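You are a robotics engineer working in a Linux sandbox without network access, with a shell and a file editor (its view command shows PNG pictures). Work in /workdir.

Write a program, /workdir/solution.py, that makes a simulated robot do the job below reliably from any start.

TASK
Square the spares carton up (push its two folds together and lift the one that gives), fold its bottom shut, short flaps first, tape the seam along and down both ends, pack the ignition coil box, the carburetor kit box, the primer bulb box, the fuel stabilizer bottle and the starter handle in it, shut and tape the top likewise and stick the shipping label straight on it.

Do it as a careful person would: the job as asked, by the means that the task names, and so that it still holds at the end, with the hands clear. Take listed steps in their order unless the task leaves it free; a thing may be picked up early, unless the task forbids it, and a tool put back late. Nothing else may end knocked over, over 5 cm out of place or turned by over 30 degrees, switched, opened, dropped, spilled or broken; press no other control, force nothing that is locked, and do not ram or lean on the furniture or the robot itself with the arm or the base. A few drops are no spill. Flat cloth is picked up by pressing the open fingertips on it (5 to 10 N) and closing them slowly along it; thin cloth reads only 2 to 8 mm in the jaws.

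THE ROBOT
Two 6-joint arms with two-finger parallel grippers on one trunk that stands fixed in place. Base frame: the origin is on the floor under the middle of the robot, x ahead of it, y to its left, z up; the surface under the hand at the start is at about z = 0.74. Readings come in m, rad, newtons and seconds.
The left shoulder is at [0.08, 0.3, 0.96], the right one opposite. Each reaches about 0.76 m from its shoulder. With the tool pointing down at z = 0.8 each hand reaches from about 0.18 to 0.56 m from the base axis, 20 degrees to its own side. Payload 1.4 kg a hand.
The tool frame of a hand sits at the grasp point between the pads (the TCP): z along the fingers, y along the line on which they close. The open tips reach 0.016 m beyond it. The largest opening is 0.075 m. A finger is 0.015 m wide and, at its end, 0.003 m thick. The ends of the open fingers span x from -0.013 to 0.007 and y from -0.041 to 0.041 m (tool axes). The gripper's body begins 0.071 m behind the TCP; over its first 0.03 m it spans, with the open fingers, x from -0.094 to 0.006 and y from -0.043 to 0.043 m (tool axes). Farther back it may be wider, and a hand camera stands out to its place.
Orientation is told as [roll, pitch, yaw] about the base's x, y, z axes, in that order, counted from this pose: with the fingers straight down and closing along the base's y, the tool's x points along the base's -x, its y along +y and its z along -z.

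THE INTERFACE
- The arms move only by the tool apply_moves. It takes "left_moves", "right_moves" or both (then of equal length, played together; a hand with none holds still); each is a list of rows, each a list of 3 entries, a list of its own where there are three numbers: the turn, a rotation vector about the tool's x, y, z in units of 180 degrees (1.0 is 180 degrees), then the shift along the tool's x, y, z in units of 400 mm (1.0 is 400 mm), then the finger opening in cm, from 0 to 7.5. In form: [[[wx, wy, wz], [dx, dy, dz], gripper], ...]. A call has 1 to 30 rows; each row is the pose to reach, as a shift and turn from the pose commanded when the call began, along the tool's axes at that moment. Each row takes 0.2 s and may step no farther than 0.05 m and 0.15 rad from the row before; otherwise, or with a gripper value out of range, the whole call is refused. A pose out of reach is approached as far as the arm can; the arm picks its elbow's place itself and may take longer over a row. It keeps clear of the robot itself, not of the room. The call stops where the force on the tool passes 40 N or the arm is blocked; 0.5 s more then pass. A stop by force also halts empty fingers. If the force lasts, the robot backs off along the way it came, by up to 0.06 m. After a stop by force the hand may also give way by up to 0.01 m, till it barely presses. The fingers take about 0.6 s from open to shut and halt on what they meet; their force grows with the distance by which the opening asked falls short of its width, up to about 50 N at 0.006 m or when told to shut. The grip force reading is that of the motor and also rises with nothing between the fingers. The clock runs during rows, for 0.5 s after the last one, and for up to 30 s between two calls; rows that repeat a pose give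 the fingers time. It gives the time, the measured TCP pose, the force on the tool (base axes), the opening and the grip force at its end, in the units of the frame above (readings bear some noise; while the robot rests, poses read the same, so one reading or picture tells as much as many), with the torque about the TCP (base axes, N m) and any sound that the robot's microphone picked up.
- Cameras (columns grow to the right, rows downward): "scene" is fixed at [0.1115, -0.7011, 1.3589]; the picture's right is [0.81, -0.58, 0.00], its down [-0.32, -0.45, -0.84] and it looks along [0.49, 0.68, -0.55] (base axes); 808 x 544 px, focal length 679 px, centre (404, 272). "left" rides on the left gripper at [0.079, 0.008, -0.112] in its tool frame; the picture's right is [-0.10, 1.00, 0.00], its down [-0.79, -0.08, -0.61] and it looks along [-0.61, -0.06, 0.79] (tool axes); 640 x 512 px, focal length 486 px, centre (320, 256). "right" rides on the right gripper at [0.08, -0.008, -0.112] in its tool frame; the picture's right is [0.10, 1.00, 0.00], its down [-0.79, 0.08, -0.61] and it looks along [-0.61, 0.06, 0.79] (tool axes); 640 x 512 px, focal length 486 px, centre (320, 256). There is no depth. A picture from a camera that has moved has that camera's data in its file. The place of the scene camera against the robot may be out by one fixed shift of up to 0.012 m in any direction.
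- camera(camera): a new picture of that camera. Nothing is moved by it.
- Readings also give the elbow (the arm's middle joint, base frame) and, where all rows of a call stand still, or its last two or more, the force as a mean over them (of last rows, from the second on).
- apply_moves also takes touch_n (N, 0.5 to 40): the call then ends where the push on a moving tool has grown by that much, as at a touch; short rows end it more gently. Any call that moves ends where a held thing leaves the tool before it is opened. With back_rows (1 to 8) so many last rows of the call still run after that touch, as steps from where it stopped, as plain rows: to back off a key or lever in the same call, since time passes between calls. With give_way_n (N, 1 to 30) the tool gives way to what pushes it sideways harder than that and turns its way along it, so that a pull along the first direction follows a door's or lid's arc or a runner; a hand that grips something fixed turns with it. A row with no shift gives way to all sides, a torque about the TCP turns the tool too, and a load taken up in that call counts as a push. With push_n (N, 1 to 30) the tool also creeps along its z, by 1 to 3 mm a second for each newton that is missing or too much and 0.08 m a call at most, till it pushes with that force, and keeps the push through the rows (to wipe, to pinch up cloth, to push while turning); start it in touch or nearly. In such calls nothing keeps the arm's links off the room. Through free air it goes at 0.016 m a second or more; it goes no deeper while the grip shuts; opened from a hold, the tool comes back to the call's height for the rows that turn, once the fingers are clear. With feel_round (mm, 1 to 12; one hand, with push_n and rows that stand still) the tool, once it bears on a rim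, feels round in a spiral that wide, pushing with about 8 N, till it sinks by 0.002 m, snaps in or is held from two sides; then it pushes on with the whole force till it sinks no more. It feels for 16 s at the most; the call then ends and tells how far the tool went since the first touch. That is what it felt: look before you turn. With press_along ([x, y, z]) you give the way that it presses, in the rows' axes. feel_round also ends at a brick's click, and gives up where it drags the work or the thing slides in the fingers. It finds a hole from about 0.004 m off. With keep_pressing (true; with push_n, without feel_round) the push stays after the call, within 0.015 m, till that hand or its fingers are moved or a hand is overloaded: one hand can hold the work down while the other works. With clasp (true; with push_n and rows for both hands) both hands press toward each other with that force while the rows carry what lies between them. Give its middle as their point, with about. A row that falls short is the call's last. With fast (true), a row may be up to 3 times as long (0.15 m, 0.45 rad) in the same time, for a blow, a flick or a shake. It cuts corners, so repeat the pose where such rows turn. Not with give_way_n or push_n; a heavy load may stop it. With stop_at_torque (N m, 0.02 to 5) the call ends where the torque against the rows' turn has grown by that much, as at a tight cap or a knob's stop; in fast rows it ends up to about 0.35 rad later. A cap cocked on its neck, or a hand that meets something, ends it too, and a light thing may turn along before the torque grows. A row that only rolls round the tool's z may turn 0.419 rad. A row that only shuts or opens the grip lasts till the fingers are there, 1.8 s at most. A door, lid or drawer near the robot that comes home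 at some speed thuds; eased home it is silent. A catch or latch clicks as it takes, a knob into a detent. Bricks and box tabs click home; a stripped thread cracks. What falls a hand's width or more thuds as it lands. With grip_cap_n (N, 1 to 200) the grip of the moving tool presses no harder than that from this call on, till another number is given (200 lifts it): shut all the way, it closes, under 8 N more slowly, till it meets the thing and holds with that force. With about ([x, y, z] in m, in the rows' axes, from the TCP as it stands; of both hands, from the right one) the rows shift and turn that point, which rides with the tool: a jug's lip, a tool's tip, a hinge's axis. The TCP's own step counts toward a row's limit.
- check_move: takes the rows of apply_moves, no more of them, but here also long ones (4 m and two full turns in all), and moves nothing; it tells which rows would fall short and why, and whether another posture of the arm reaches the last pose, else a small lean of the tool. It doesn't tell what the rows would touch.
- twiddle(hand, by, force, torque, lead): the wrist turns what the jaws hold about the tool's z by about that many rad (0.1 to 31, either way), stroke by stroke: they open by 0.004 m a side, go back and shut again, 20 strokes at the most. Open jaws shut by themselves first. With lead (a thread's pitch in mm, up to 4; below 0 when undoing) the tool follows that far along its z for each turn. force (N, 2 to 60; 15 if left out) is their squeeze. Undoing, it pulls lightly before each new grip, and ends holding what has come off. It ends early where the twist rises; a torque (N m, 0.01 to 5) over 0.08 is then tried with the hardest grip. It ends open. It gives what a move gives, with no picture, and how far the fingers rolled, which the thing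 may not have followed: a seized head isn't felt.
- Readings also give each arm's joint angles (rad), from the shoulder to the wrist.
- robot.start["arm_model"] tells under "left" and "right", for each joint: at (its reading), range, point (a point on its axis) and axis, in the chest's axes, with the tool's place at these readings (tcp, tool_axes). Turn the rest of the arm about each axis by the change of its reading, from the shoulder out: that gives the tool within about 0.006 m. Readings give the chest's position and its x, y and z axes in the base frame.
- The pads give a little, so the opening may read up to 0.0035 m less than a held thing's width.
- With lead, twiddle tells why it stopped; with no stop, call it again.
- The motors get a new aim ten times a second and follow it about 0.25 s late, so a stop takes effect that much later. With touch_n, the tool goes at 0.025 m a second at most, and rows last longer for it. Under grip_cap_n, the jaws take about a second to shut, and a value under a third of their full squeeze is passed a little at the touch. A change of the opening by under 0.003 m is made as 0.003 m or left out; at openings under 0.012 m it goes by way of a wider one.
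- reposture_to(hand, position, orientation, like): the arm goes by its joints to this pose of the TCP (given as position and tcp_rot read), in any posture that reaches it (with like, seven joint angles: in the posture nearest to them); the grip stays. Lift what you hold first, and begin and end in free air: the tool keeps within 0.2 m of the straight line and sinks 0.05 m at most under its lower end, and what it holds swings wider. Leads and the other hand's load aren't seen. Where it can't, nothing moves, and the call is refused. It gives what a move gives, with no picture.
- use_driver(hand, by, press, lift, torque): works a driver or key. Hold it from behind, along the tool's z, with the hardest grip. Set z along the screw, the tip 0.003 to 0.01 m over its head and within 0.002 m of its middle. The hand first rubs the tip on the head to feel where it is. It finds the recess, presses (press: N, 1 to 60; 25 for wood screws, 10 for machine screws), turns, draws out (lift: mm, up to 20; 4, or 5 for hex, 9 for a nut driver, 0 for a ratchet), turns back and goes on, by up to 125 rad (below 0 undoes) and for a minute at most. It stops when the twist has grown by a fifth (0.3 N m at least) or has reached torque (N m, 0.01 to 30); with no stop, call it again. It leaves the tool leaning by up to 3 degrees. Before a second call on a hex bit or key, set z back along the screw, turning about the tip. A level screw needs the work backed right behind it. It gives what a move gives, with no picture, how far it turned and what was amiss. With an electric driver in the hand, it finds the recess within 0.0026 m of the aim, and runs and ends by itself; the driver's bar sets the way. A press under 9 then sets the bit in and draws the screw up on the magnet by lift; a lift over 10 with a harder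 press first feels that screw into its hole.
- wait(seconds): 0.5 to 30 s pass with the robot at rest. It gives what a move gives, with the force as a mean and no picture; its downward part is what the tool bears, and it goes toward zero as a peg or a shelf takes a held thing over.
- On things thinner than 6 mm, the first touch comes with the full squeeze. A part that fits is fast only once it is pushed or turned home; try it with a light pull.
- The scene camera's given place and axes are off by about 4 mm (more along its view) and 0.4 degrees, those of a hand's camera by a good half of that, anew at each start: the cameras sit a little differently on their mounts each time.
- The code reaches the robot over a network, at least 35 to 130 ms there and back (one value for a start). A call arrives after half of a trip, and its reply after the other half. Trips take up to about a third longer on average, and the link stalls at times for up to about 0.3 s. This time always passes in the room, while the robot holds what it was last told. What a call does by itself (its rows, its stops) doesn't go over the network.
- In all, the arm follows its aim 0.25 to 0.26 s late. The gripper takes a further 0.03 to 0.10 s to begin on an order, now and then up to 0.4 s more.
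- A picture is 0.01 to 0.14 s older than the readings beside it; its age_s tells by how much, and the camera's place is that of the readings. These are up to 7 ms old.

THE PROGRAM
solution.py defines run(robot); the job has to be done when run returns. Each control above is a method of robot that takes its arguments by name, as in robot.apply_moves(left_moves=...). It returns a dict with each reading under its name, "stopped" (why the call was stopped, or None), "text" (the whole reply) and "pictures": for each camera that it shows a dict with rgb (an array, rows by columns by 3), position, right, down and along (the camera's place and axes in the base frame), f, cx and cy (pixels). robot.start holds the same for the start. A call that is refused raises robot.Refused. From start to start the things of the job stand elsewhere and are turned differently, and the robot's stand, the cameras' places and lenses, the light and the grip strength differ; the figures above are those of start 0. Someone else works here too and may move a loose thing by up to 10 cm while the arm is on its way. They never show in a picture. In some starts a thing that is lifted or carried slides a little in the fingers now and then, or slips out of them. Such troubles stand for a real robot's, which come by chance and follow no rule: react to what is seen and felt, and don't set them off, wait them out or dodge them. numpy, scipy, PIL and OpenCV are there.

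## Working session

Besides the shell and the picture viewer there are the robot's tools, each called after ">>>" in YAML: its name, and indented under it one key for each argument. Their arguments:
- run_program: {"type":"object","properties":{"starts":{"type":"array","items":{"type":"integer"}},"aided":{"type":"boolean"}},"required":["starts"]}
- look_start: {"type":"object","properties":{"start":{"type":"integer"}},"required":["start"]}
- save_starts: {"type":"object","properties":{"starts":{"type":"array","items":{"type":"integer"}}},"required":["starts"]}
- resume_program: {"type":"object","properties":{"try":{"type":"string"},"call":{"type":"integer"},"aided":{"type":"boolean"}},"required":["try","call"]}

Start 0 reads:
t: 0.0
left_position: [0.327, 0.2984, 0.9992]
left_tcp_rot: [0.012, -0.016, 0.0]
left_ft_force: [0.2, 0.5, -0.8]
left_wrist_torque: [0.0, -0.01, 0.0]
left_width: 0.075
left_grasp_force: 0.1
left_joint angles: [0.012, 0.138, 0.0, 1.6, 1.389, 1.583, 0.012]
left_elbow: [0.116, 0.2989, 1.2219]
right_position: [0.2721, -0.0091, 0.9567]
right_tcp_rot: [0.017, 0.002, 0.007]
right_ft_force: [-0.1, 0.3, -0.6]
right_wrist_torque: [-0.01, -0.01, -0.01]
right_width: 0.075
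right_grasp_force: 0.1
right_joint angles: [0.845, 0.442, 0.0, 1.377, 1.312, 1.559, 0.838]
right_elbow: [0.1479, -0.201, 1.1991]
chest position: [-0.0, -0.0001, 0.9601]
chest axes: [[1.0, 0.0, 0.0], [0.0, 1.0, 0.0], [0.0, 0.0, 1.0]]
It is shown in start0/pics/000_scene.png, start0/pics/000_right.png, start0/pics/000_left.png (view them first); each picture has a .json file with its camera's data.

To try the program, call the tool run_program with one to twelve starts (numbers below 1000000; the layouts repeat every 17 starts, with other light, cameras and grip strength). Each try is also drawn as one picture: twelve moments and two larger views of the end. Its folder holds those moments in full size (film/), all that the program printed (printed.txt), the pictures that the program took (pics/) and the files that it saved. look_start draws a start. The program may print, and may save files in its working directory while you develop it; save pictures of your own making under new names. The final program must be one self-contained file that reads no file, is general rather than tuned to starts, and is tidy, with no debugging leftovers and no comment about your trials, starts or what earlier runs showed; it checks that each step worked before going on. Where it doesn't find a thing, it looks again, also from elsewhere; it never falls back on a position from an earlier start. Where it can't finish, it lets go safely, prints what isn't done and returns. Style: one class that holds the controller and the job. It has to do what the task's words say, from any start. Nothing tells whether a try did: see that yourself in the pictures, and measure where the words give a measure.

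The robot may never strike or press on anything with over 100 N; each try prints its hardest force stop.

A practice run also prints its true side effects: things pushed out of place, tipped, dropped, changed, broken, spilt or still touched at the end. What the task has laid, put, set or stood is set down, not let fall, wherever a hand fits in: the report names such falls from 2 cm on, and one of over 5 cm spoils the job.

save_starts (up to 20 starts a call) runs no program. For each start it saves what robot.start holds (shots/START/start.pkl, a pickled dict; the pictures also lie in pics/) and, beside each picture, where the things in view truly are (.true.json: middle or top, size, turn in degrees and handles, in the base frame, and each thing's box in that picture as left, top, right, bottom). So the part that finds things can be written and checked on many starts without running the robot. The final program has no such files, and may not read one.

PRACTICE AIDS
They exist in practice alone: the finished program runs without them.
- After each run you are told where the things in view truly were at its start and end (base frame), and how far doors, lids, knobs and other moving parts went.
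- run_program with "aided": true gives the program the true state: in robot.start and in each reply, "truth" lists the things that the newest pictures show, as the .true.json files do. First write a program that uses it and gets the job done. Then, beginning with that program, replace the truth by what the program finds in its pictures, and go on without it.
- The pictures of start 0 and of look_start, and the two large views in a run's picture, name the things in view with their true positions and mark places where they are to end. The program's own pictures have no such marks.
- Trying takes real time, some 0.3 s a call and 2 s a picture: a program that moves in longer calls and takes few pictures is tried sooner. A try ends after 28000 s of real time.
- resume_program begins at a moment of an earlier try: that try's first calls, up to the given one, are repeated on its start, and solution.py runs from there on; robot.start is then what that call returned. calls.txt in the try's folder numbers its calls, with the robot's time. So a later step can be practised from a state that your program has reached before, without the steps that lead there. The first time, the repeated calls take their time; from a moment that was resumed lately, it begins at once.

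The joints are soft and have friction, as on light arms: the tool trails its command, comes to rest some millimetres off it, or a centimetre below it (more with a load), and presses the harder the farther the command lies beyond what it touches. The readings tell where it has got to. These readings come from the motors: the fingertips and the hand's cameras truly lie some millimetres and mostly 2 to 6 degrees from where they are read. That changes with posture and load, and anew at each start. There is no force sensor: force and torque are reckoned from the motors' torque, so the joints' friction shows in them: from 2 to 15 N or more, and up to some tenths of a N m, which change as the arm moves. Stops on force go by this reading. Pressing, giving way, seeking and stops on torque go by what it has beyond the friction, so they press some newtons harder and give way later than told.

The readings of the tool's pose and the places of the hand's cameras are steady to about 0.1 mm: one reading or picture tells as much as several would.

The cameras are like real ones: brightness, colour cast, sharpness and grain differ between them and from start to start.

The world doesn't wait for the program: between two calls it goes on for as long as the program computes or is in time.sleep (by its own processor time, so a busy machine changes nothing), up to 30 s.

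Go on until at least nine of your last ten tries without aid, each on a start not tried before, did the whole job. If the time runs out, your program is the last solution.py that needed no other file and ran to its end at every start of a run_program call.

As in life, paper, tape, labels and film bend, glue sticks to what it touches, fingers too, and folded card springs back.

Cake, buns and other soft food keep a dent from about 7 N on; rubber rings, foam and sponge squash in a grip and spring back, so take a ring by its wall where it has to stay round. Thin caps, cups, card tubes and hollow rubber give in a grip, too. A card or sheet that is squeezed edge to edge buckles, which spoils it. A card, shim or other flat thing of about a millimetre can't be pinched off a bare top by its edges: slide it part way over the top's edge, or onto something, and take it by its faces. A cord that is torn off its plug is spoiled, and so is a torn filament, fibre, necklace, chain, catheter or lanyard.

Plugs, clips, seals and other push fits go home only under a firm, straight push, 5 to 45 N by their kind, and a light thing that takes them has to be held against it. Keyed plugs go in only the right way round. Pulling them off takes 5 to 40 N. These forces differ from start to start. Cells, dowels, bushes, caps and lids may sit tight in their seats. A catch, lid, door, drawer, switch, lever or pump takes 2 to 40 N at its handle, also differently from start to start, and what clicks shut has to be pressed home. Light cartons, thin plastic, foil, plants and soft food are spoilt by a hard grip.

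```bash
cd /workdir; ls -laR . | head -50; cat start0/pics/*.json; nproc; free -g; python3 -V; pip list 2>/dev/null
```

```text
.:
total 16
drwxr-xr-x  4 agent agent 4096 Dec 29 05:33 .
drwxr-xr-x 22 root  root  4096 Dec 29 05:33 ..
drwxr-xr-x  2 agent agent 4096 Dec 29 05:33 pics
drwxr-xr-x  3 agent agent 4096 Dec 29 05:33 start0

./pics:
total 8
drwxr-xr-x 2 agent agent 4096 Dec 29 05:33 .
drwxr-xr-x 4 agent agent 4096 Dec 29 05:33 ..

./start0:
total 12
drwxr-xr-x 3 agent agent 4096 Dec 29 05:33 .
drwxr-xr-x 4 agent agent 4096 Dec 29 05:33 ..
drwxr-xr-x 2 agent agent 4096 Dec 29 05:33 pics

./start0/pics:
total 1536
drwxr-xr-x 2 agent agent   4096 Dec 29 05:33 .
drwxr-xr-x 3 agent agent   4096 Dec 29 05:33 ..
-rw-r--r-- 1 agent agent    197 Jan  1  1970 000_left.json
-rw-r--r-- 1 agent agent 455550 Jan  1  1970 000_left.png
-rw-r--r-- 1 agent agent    196 Jan  1  1970 000_right.json
-rw-r--r-- 1 agent agent 354006 Jan  1  1970 000_right.png
-rw-r--r-- 1 agent agent    197 Jan  1  1970 000_scene.json
-rw-r--r-- 1 agent agent 736041 Jan  1  1970 000_scene.png
{"position": [0.2463, 0.3051, 1.1102], "right": [0.0975, 0.9951, 0.0154], "down": [0.7769, -0.0858, 0.6238], "along": [0.622, -0.0488, -0.7815], "f": 486.4, "cx": 320.0, "cy": 256.0, "age_s": 0.02}{"position": [0.1923, -0.0191, 1.0693], "right": [-0.104, 0.9944, 0.018], "down": [0.7866, 0.0711, 0.6134], "along": [0.6086, 0.0779, -0.7896], "f": 486.4, "cx": 320.0, "cy": 256.0, "age_s": 0.02}{"position": [0.1115, -0.7011, 1.3589], "right": [0.8139, -0.581, 0.0], "down": [-0.3182, -0.4458, -0.8366], "along": [0.4861, 0.681, -0.5477], "f": 678.6, "cx": 404.0, "cy": 272.0, "age_s": 0.096}2
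               total        used        free      shared  buff/cache   available
Mem:               3           0           3           0           0           3
Swap:              0           0           0
Python 3.13.15
```

View /workdir/start0/pics/000_scene.png

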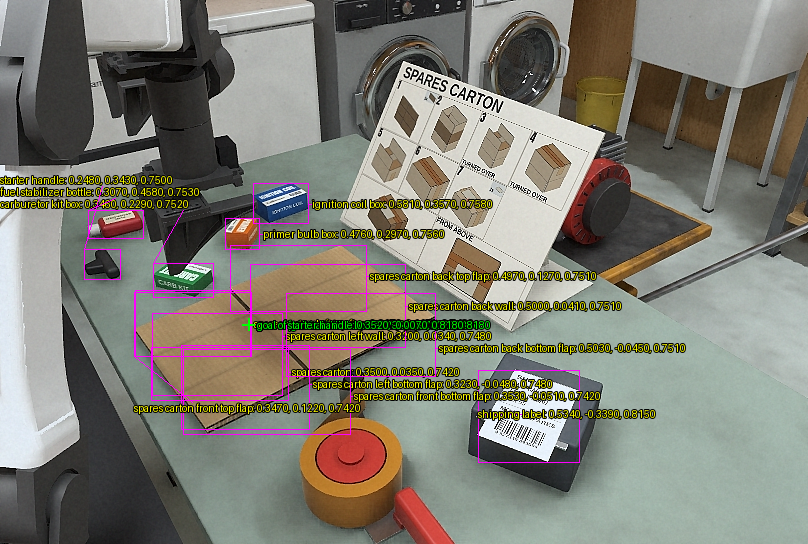

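View /workdir/start0/pics/000_right.png

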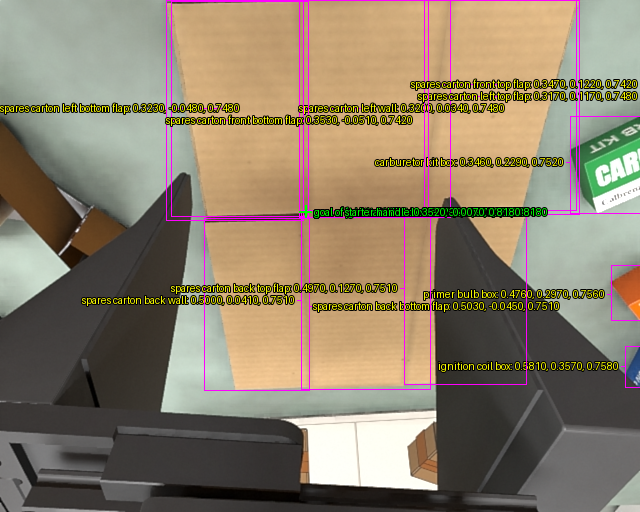

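View /workdir/start0/pics/000_left.png

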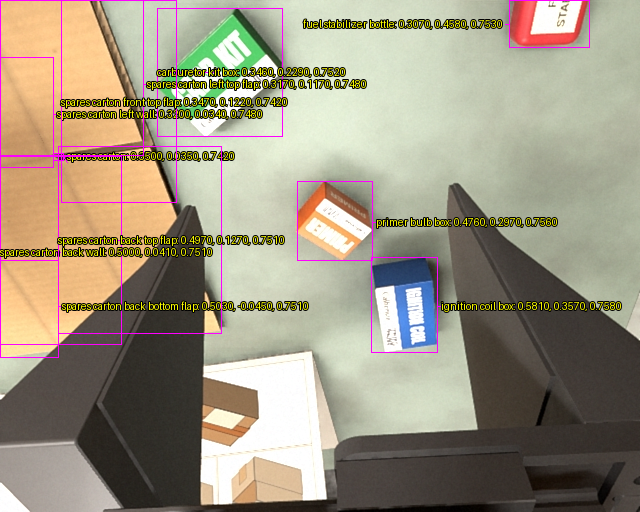

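>>> save_starts:
  starts: [0,1,2,3,4,5,6,7,8,9,10,11,12,13,14,15,16]

```text
shots/0: start.pkl, pics/000_scene.true.json, pics/000_right.true.json, pics/000_left.true.json
shots/1: start.pkl, pics/000_scene.true.json, pics/000_right.true.json, pics/000_left.true.json
shots/2: start.pkl, pics/000_scene.true.json, pics/000_right.true.json, pics/000_left.true.json
shots/3: start.pkl, pics/000_scene.true.json, pics/000_right.true.json, pics/000_left.true.json
shots/4: start.pkl, pics/000_scene.true.json, pics/000_right.true.json, pics/000_left.true.json
shots/5: start.pkl, pics/000_scene.true.json, pics/000_right.true.json, pics/000_left.true.json
shots/6: start.pkl, pics/000_scene.true.json, pics/000_right.true.json, pics/000_left.true.json
shots/7: start.pkl, pics/000_scene.true.json, pics/000_right.true.json, pics/000_left.true.json
shots/8: start.pkl, pics/000_scene.true.json, pics/000_right.true.json, pics/000_left.true.json
shots/9: start.pkl, pics/000_scene.true.json, pics/000_right.true.json, pics/000_left.true.json
shots/10: start.pkl, pics/000_scene.true.json, pics/000_right.true.json, pics/000_left.true.json
shots/11: start.pkl, pics/000_scene.true.json, pics/000_right.true.json, pics/000_left.true.json
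shots/12: start.pkl, pics/000_scene.true.json, pics/000_right.true.json, pics/000_left.true.json
shots/13: start.pkl, pics/000_scene.true.json, pics/000_right.true.json, pics/000_left.true.json
shots/14: start.pkl, pics/000_scene.true.json, pics/000_right.true.json, pics/000_left.true.json
shots/15: start.pkl, pics/000_scene.true.json, pics/000_right.true.json, pics/000_left.true.json
shots/16: start.pkl, pics/000_scene.true.json, pics/000_right.true.json, pics/000_left.true.json
```

```bash
cd /workdir; ls -la shots/0 shots/0/pics; cat shots/0/pics/000_scene.true.json; echo; python3 -c "
import pickle
d=pickle.load(open('shots/0/start.pkl','rb'))
for k,v in d.items():
    if k!='pictures': print(k,repr(v))
for k,v in d['pictures'].items(): print(k,{a:(b if a!='rgb' else b.shape) for a,b in v.items()})
"; python3 -c "
import numpy,scipy,cv2,PIL;print(numpy.__version__,scipy.__version__,cv2.__version__,PIL.__version__)"; python3 -c "import mujoco"; python3 -c "import matplotlib"; python3 -c "import torch"; which gcc g++
```

```text
shots/0:
total 3228
drwxr-xr-x  3 agent agent    4096 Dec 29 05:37 .
drwxr-xr-x 19 agent agent    4096 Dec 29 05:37 ..
drwxr-xr-x  2 agent agent    4096 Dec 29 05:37 pics
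-rw-r--r--  1 agent agent 3289371 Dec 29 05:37 start.pkl

shots/0/pics:
total 1544
drwxr-xr-x 2 agent agent   4096 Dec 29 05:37 .
drwxr-xr-x 3 agent agent   4096 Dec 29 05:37 ..
-rw-r--r-- 1 agent agent    197 Jan  1  1970 000_left.json
-rw-r--r-- 1 agent agent 459209 Jan  1  1970 000_left.png
-rw-r--r-- 1 agent agent   3191 Jan  1  1970 000_left.true.json
-rw-r--r-- 1 agent agent    196 Jan  1  1970 000_right.json
-rw-r--r-- 1 agent agent 347252 Jan  1  1970 000_right.png
-rw-r--r-- 1 agent agent   3205 Jan  1  1970 000_right.true.json
-rw-r--r-- 1 agent agent    197 Jan  1  1970 000_scene.json
-rw-r--r-- 1 agent agent 737280 Jan  1  1970 000_scene.png
-rw-r--r-- 1 agent agent   3329 Jan  1  1970 000_scene.true.json
{"time_s": 0.0, "things": [{"name": "spares carton", "centre": [0.35, 0.035, 0.742], "size": [0.21, 0.096, 0.004], "yaw": 2.0, "tilt": 0, "foot_top_z": [0.74, 0.743], "box": [151, 347, 288, 400]}, {"name": "ignition coil box", "centre": [0.581, 0.357, 0.758], "size": [0.085, 0.052, 0.036], "yaw": 4.0, "tilt": 0, "foot_top_z": [0.74, 0.776], "box": [253, 183, 308, 223]}, {"name": "spares carton inside", "top": [0.352, -0.007, 0.818], "size": [0.198, 0.138], "yaw": 2.0}, {"name": "carburetor kit box", "centre": [0.346, 0.229, 0.752], "size": [0.075, 0.048, 0.024], "yaw": 122.0, "tilt": 0, "foot_top_z": [0.74, 0.764], "box": [153, 263, 213, 297]}, {"name": "primer bulb box", "centre": [0.476, 0.297, 0.756], "size": [0.05, 0.04, 0.032], "yaw": -134.0, "tilt": 0, "foot_top_z": [0.74, 0.772], "box": [225, 218, 259, 249]}, {"name": "fuel stabilizer bottle", "centre": [0.307, 0.458, 0.753], "size": [0.088, 0.044, 0.026], "yaw": 176.0, "tilt": 0, "foot_top_z": [0.74, 0.766], "box": [88, 210, 143, 238]}, {"name": "starter handle", "centre": [0.248, 0.343, 0.75], "size":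 [0.078, 0.044, 0.02], "yaw": -90.0, "tilt": 0, "foot_top_z": [0.74, 0.76], "box": [84, 249, 120, 279]}, {"name": "shipping label", "centre": [0.534, -0.339, 0.815], "size": [0.076, 0.114, 0.0], "yaw": -63.0, "tilt": 0, "foot_top_z": [0.814, 0.816], "box": [478, 370, 579, 462]}, {"name": "spares carton left wall", "centre": [0.32, 0.034, 0.748], "moves": "turns", "axis": [0.04, -1.0, 0.0], "pivot": [0.395, 0.037, 0.749], "now": 2.0, "shut_open": [90.0, 0.0], "box": [152, 313, 282, 395]}, {"name": "spares carton left bottom flap", "centre": [0.323, -0.048, 0.748], "handles": [[0.348, -0.077, 0.749]], "moves": "turns", "axis": [1.0, 0.04, 0.03], "pivot": [0.322, -0.01, 0.748], "now": 0.0, "shut_open": [90.0, 0.0], "box": [181, 345, 309, 429]}, {"name": "spares carton front bottom flap", "centre": [0.353, -0.051, 0.742], "handles": [[0.321, -0.082, 0.742]], "moves": "turns", "axis": [-1.0, -0.04, 0.0], "pivot": [0.352, -0.013, 0.742], "now": 0.0, "shut_open": [90.0, 0.0], "box": [183, 349, 350, 434]}, {"name": "spares carton left top flap", "centre": [0.317, 0.117, 0.748], "handles": [[0.316, 0.146, 0.748]], "moves": "turns", "axis": [-1.0, -0.04, -0.03], "pivot": [0.318, 0.079, 0.748], "now": 0.0, "shut_open": [90.0, 0.0], "box": [135, 290, 250, 356]}, {"name": "spares carton front top flap", "centre": [0.347, 0.122, 0.742], "handles": [[0.346, 0.151, 0.742]], "moves": "turns", "axis": [1.0, 0.04, 0.0], "pivot": [0.348, 0.084, 0.742], "now": 0.0, "shut_open": [90.0, 0.0], "box": [134, 292, 251, 356]}, {"name": "spares carton back wall", "centre": [0.5, 0.041, 0.751], "moves": "turns", "axis": [0.04, -1.0, 0.0], "pivot": [0.605, 0.045, 0.749], "now": 178.0, "shut_open": [90.0, 0.0], "box": [250, 264, 405, 347]}, {"name": "spares carton back bottom flap", "centre": [0.503, -0.045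, 0.751], "handles": [[0.538, -0.074, 0.751]], "moves": "turns", "axis": [1.0, 0.04, 0.0], "pivot": [0.502, -0.007, 0.751], "now": 0.0, "shut_open": [90.0, 0.0], "box": [286, 293, 435, 376]}, {"name": "spares carton back top flap", "centre": [0.497, 0.127, 0.751], "handles": [[0.496, 0.157, 0.751]], "moves": "turns", "axis": [-1.0, -0.04, 0.0], "pivot": [0.498, 0.089, 0.751], "now": 0.0, "shut_open": [90.0, 0.0], "box": [230, 245, 366, 311]}]}
stopped None
text 't: 0.0\nleft_position: [0.327, 0.2984, 0.9992]\nleft_tcp_rot: [0.012, -0.016, 0.0]\nleft_ft_force: [0.2, 0.5, -0.8]\nleft_wrist_torque: [0.0, -0.01, 0.0]\nleft_width: 0.075\nleft_grasp_force: 0.1\nleft_joint angles: [0.012, 0.138, 0.0, 1.6, 1.389, 1.583, 0.012]\nleft_elbow: [0.116, 0.2989, 1.2219]\nright_position: [0.2721, -0.0091, 0.9567]\nright_tcp_rot: [0.017, 0.002, 0.007]\nright_ft_force: [-0.1, 0.3, -0.6]\nright_wrist_torque: [-0.01, -0.01, -0.01]\nright_width: 0.075\nright_grasp_force: 0.1\nright_joint angles: [0.845, 0.442, 0.0, 1.377, 1.312, 1.559, 0.838]\nright_elbow: [0.1479, -0.201, 1.1991]\nchest position: [-0.0, -0.0001, 0.9601]\nchest axes: [[1.0, 0.0, 0.0], [0.0, 1.0, 0.0], [0.0, 0.0, 1.0]]'
t 0.0
left_position [0.327, 0.2984, 0.9992]
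left_tcp_rot [0.012, -0.016, 0.0]
left_ft_force [0.2, 0.5, -0.8]
left_wrist_torque [0.0, -0.01, 0.0]
left_width 0.075
left_grasp_force 0.1
left_joint angles [0.012, 0.138, 0.0, 1.6, 1.389, 1.583, 0.012]
left_elbow [0.116, 0.2989, 1.2219]
right_position [0.2721, -0.0091, 0.9567]
right_tcp_rot [0.017, 0.002, 0.007]
right_ft_force [-0.1, 0.3, -0.6]
right_wrist_torque [-0.01, -0.01, -0.01]
right_width 0.075
right_grasp_force 0.1
right_joint angles [0.845, 0.442, 0.0, 1.377, 1.312, 1.559, 0.838]
right_elbow [0.1479, -0.201, 1.1991]
chest position [-0.0, -0.0001, 0.9601]
chest axes [[1.0, 0.0, 0.0], [0.0, 1.0, 0.0], [0.0, 0.0, 1.0]]
arm_model {'left': {'at': [0.01222, 0.13718, 0.0, 1.59994, 1.38981, 1.58389, 0.01187], 'range': [[-2.58309, 3.01942], [-1.53589, 2.05949], [0.0, 0.0], [0.03491, 3.05433], [-1.53589, 1.53589], [0.03491, 3.10669], [-2.05949, 2.05949]], 'point': [[0.06, 0.3, -0.0409], [0.08, 0.2997, 0.0], [0.08, 0.2997, 0.0], [0.1161, 0.2993, 0.2615], [0.3676, 0.2962, 0.2802], [0.4082, 0.2957, 0.2067], [0.3692, 0.2967, 0.1709]], 'axis': [[0.0, 0.0, -1.0], [0.0122, 0.9999, 0.0], [0.0, 0.0, 0.0], [0.0122, 0.9999, 0.0], [0.0122, 0.9999, 0.0], [0.9998, -0.0122, 0.0148], [-0.015, -0.0129, 0.9998]], 'slides': [False, False, False, False, False, False, False], 'tcp': [0.3272, 0.2984, 0.0392], 'tool_axes': [[-0.9999, 0.0004, -0.0149], [0.0002, 0.9999, 0.0129], [0.015, 0.0129, -0.9998]]}, 'right': {'at': [0.84387, 0.44104, 0.0, 1.37672, 1.31196, 1.55806, 0.83758], 'range': [[-2.58309, 3.01942], [-1.53589, 2.05949], [0.0, 0.0], [0.03491, 3.05433], [-1.53589, 1.53589], [0.03491, 3.10669], [-2.05949, 2.05949]], 'point': [[0.06, -0.3, -0.0409], [0.0733, -0.285, 0.0], [0.0733, -0.285, 0.0], [0.1482, -0.2008, 0.2387], [0.3158, -0.0123, 0.237], [0.3426, 0.0178, 0.1635], [0.3163, -0.0111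, 0.1277]], 'axis': [[0.0, 0.0, 1.0], [-0.7473, 0.6645, 0.0], [0.0, 0.0, 0.0], [-0.7473, 0.6645, 0.0], [-0.7473, 0.6645, 0.0], [-0.6645, -0.7472, -0.0119], [-0.0016, 0.0174, -0.9998]], 'slides': [False, False, False, False, False, False, False], 'tcp': [0.2721, -0.0091, -0.0032], 'tool_axes': [[-1.0, -0.0065, 0.0015], [-0.0064, 0.9998, 0.0174], [-0.0016, 0.0174, -0.9998]]}}
scene {'position': array([ 0.1115, -0.7011,  1.3589]), 'right': array([ 0.8139, -0.581 ,  0.    ]), 'down': array([-0.3182, -0.4458, -0.8366]), 'along': array([ 0.4861,  0.681 , -0.5477]), 'f': 678.6, 'cx': 404.0, 'cy': 272.0, 'age_s': 0.096, 'rgb': (544, 808, 3)}
right {'position': array([ 0.1923, -0.0191,  1.0693]), 'right': array([-0.104 ,  0.9944,  0.018 ]), 'down': array([0.7866, 0.0711, 0.6134]), 'along': array([ 0.6086,  0.0779, -0.7896]), 'f': 486.4, 'cx': 320.0, 'cy': 256.0, 'age_s': 0.02, 'rgb': (512, 640, 3)}
left {'position': array([0.2463, 0.3051, 1.1102]), 'right': array([0.0975, 0.9951, 0.0154]), 'down': array([ 0.7769, -0.0858,  0.6238]), 'along': array([ 0.622 , -0.0488, -0.7815]), 'f': 486.4, 'cx': 320.0, 'cy': 256.0, 'age_s': 0.02, 'rgb': (512, 640, 3)}
2.3.5 1.16.1 4.12.0 12.3.0Traceback (most recent call last):
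  File "<string>", line 1, in <module>
    import matplotlib
ModuleNotFoundError: No module named 'matplotlib'
Traceback (most recent call last):
  File "<string>", line 1, in <module>
    import torch
ModuleNotFoundError: No module named 'torch'
which: no gcc in (/usr/local/sbin:/usr/local/bin:/usr/sbin:/usr/bin:/sbin:/bin)
which: no g++ in (/usr/local/sbin:/usr/local/bin:/usr/sbin:/usr/bin:/sbin:/bin)
```

View /workdir/shots/0/pics/000_scene.png

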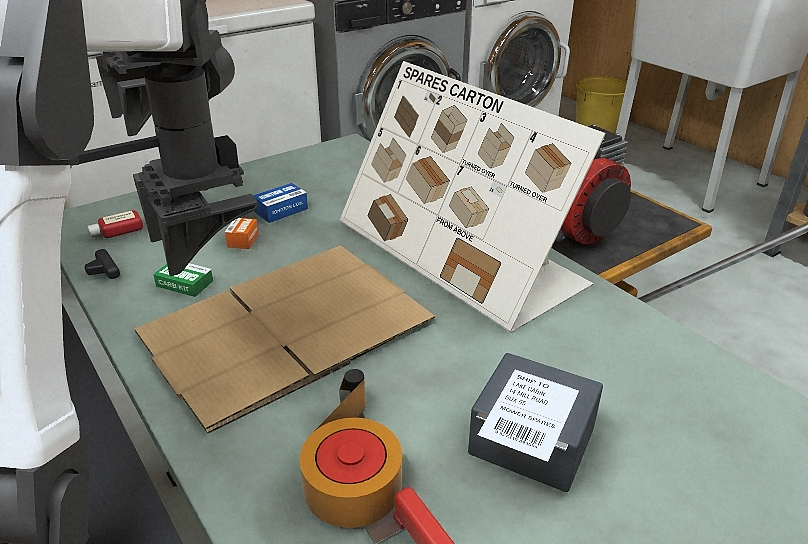

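```bash
cd /workdir; mkdir -p v; cat > mont.py <<'E'
import sys,cv2,numpy as np
def mont(files,out,cols=3,scale=1.0,labels=None):
    ims=[cv2.imread(f) if isinstance(f,str) else f for f in files]
    h=max(i.shape[0] for i in ims); w=max(i.shape[1] for i in ims)
    rows=(len(ims)+cols-1)//cols
    M=np.zeros((rows*h,cols*w,3),np.uint8)
    for k,i in enumerate(ims):
        i=i.copy()
        lab=labels[k] if labels else (files[k][-28:] if isinstance(files[k],str) else str(k))
        cv2.putText(i,lab,(5,20),0,0.6,(0,255,255),2)
        M[k//cols*h:k//cols*h+i.shape[0],k%cols*w:k%cols*w+i.shape[1]]=i
    if scale!=1: M=cv2.resize(M,None,fx=scale,fy=scale,interpolation=cv2.INTER_AREA if scale<1 else cv2.INTER_CUBIC)
    cv2.imwrite(out,M)
if __name__=='__main__':
    mont(sys.argv[4:],sys.argv[1],int(sys.argv[2]),float(sys.argv[3]))
E
python3 mont.py v/a.png 3 0.8 shots/{1,2,3,4,5,6,7,8,9}/pics/000_scene.png
python3 mont.py v/b.png 3 0.8 shots/{10,11,12,13,14,15,16}/pics/000_scene.png
python3 -c "
import cv2
i=cv2.imread('shots/0/pics/000_scene.png')
cv2.imwrite('v/c.png',cv2.resize(i[50:340,330:620],None,fx=4,fy=4,interpolation=cv2.INTER_CUBIC))
cv2.imwrite('v/d.png',cv2.resize(i[330:544,270:620],None,fx=4,fy=4,interpolation=cv2.INTER_CUBIC))
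"
```

```text
(no output)
```

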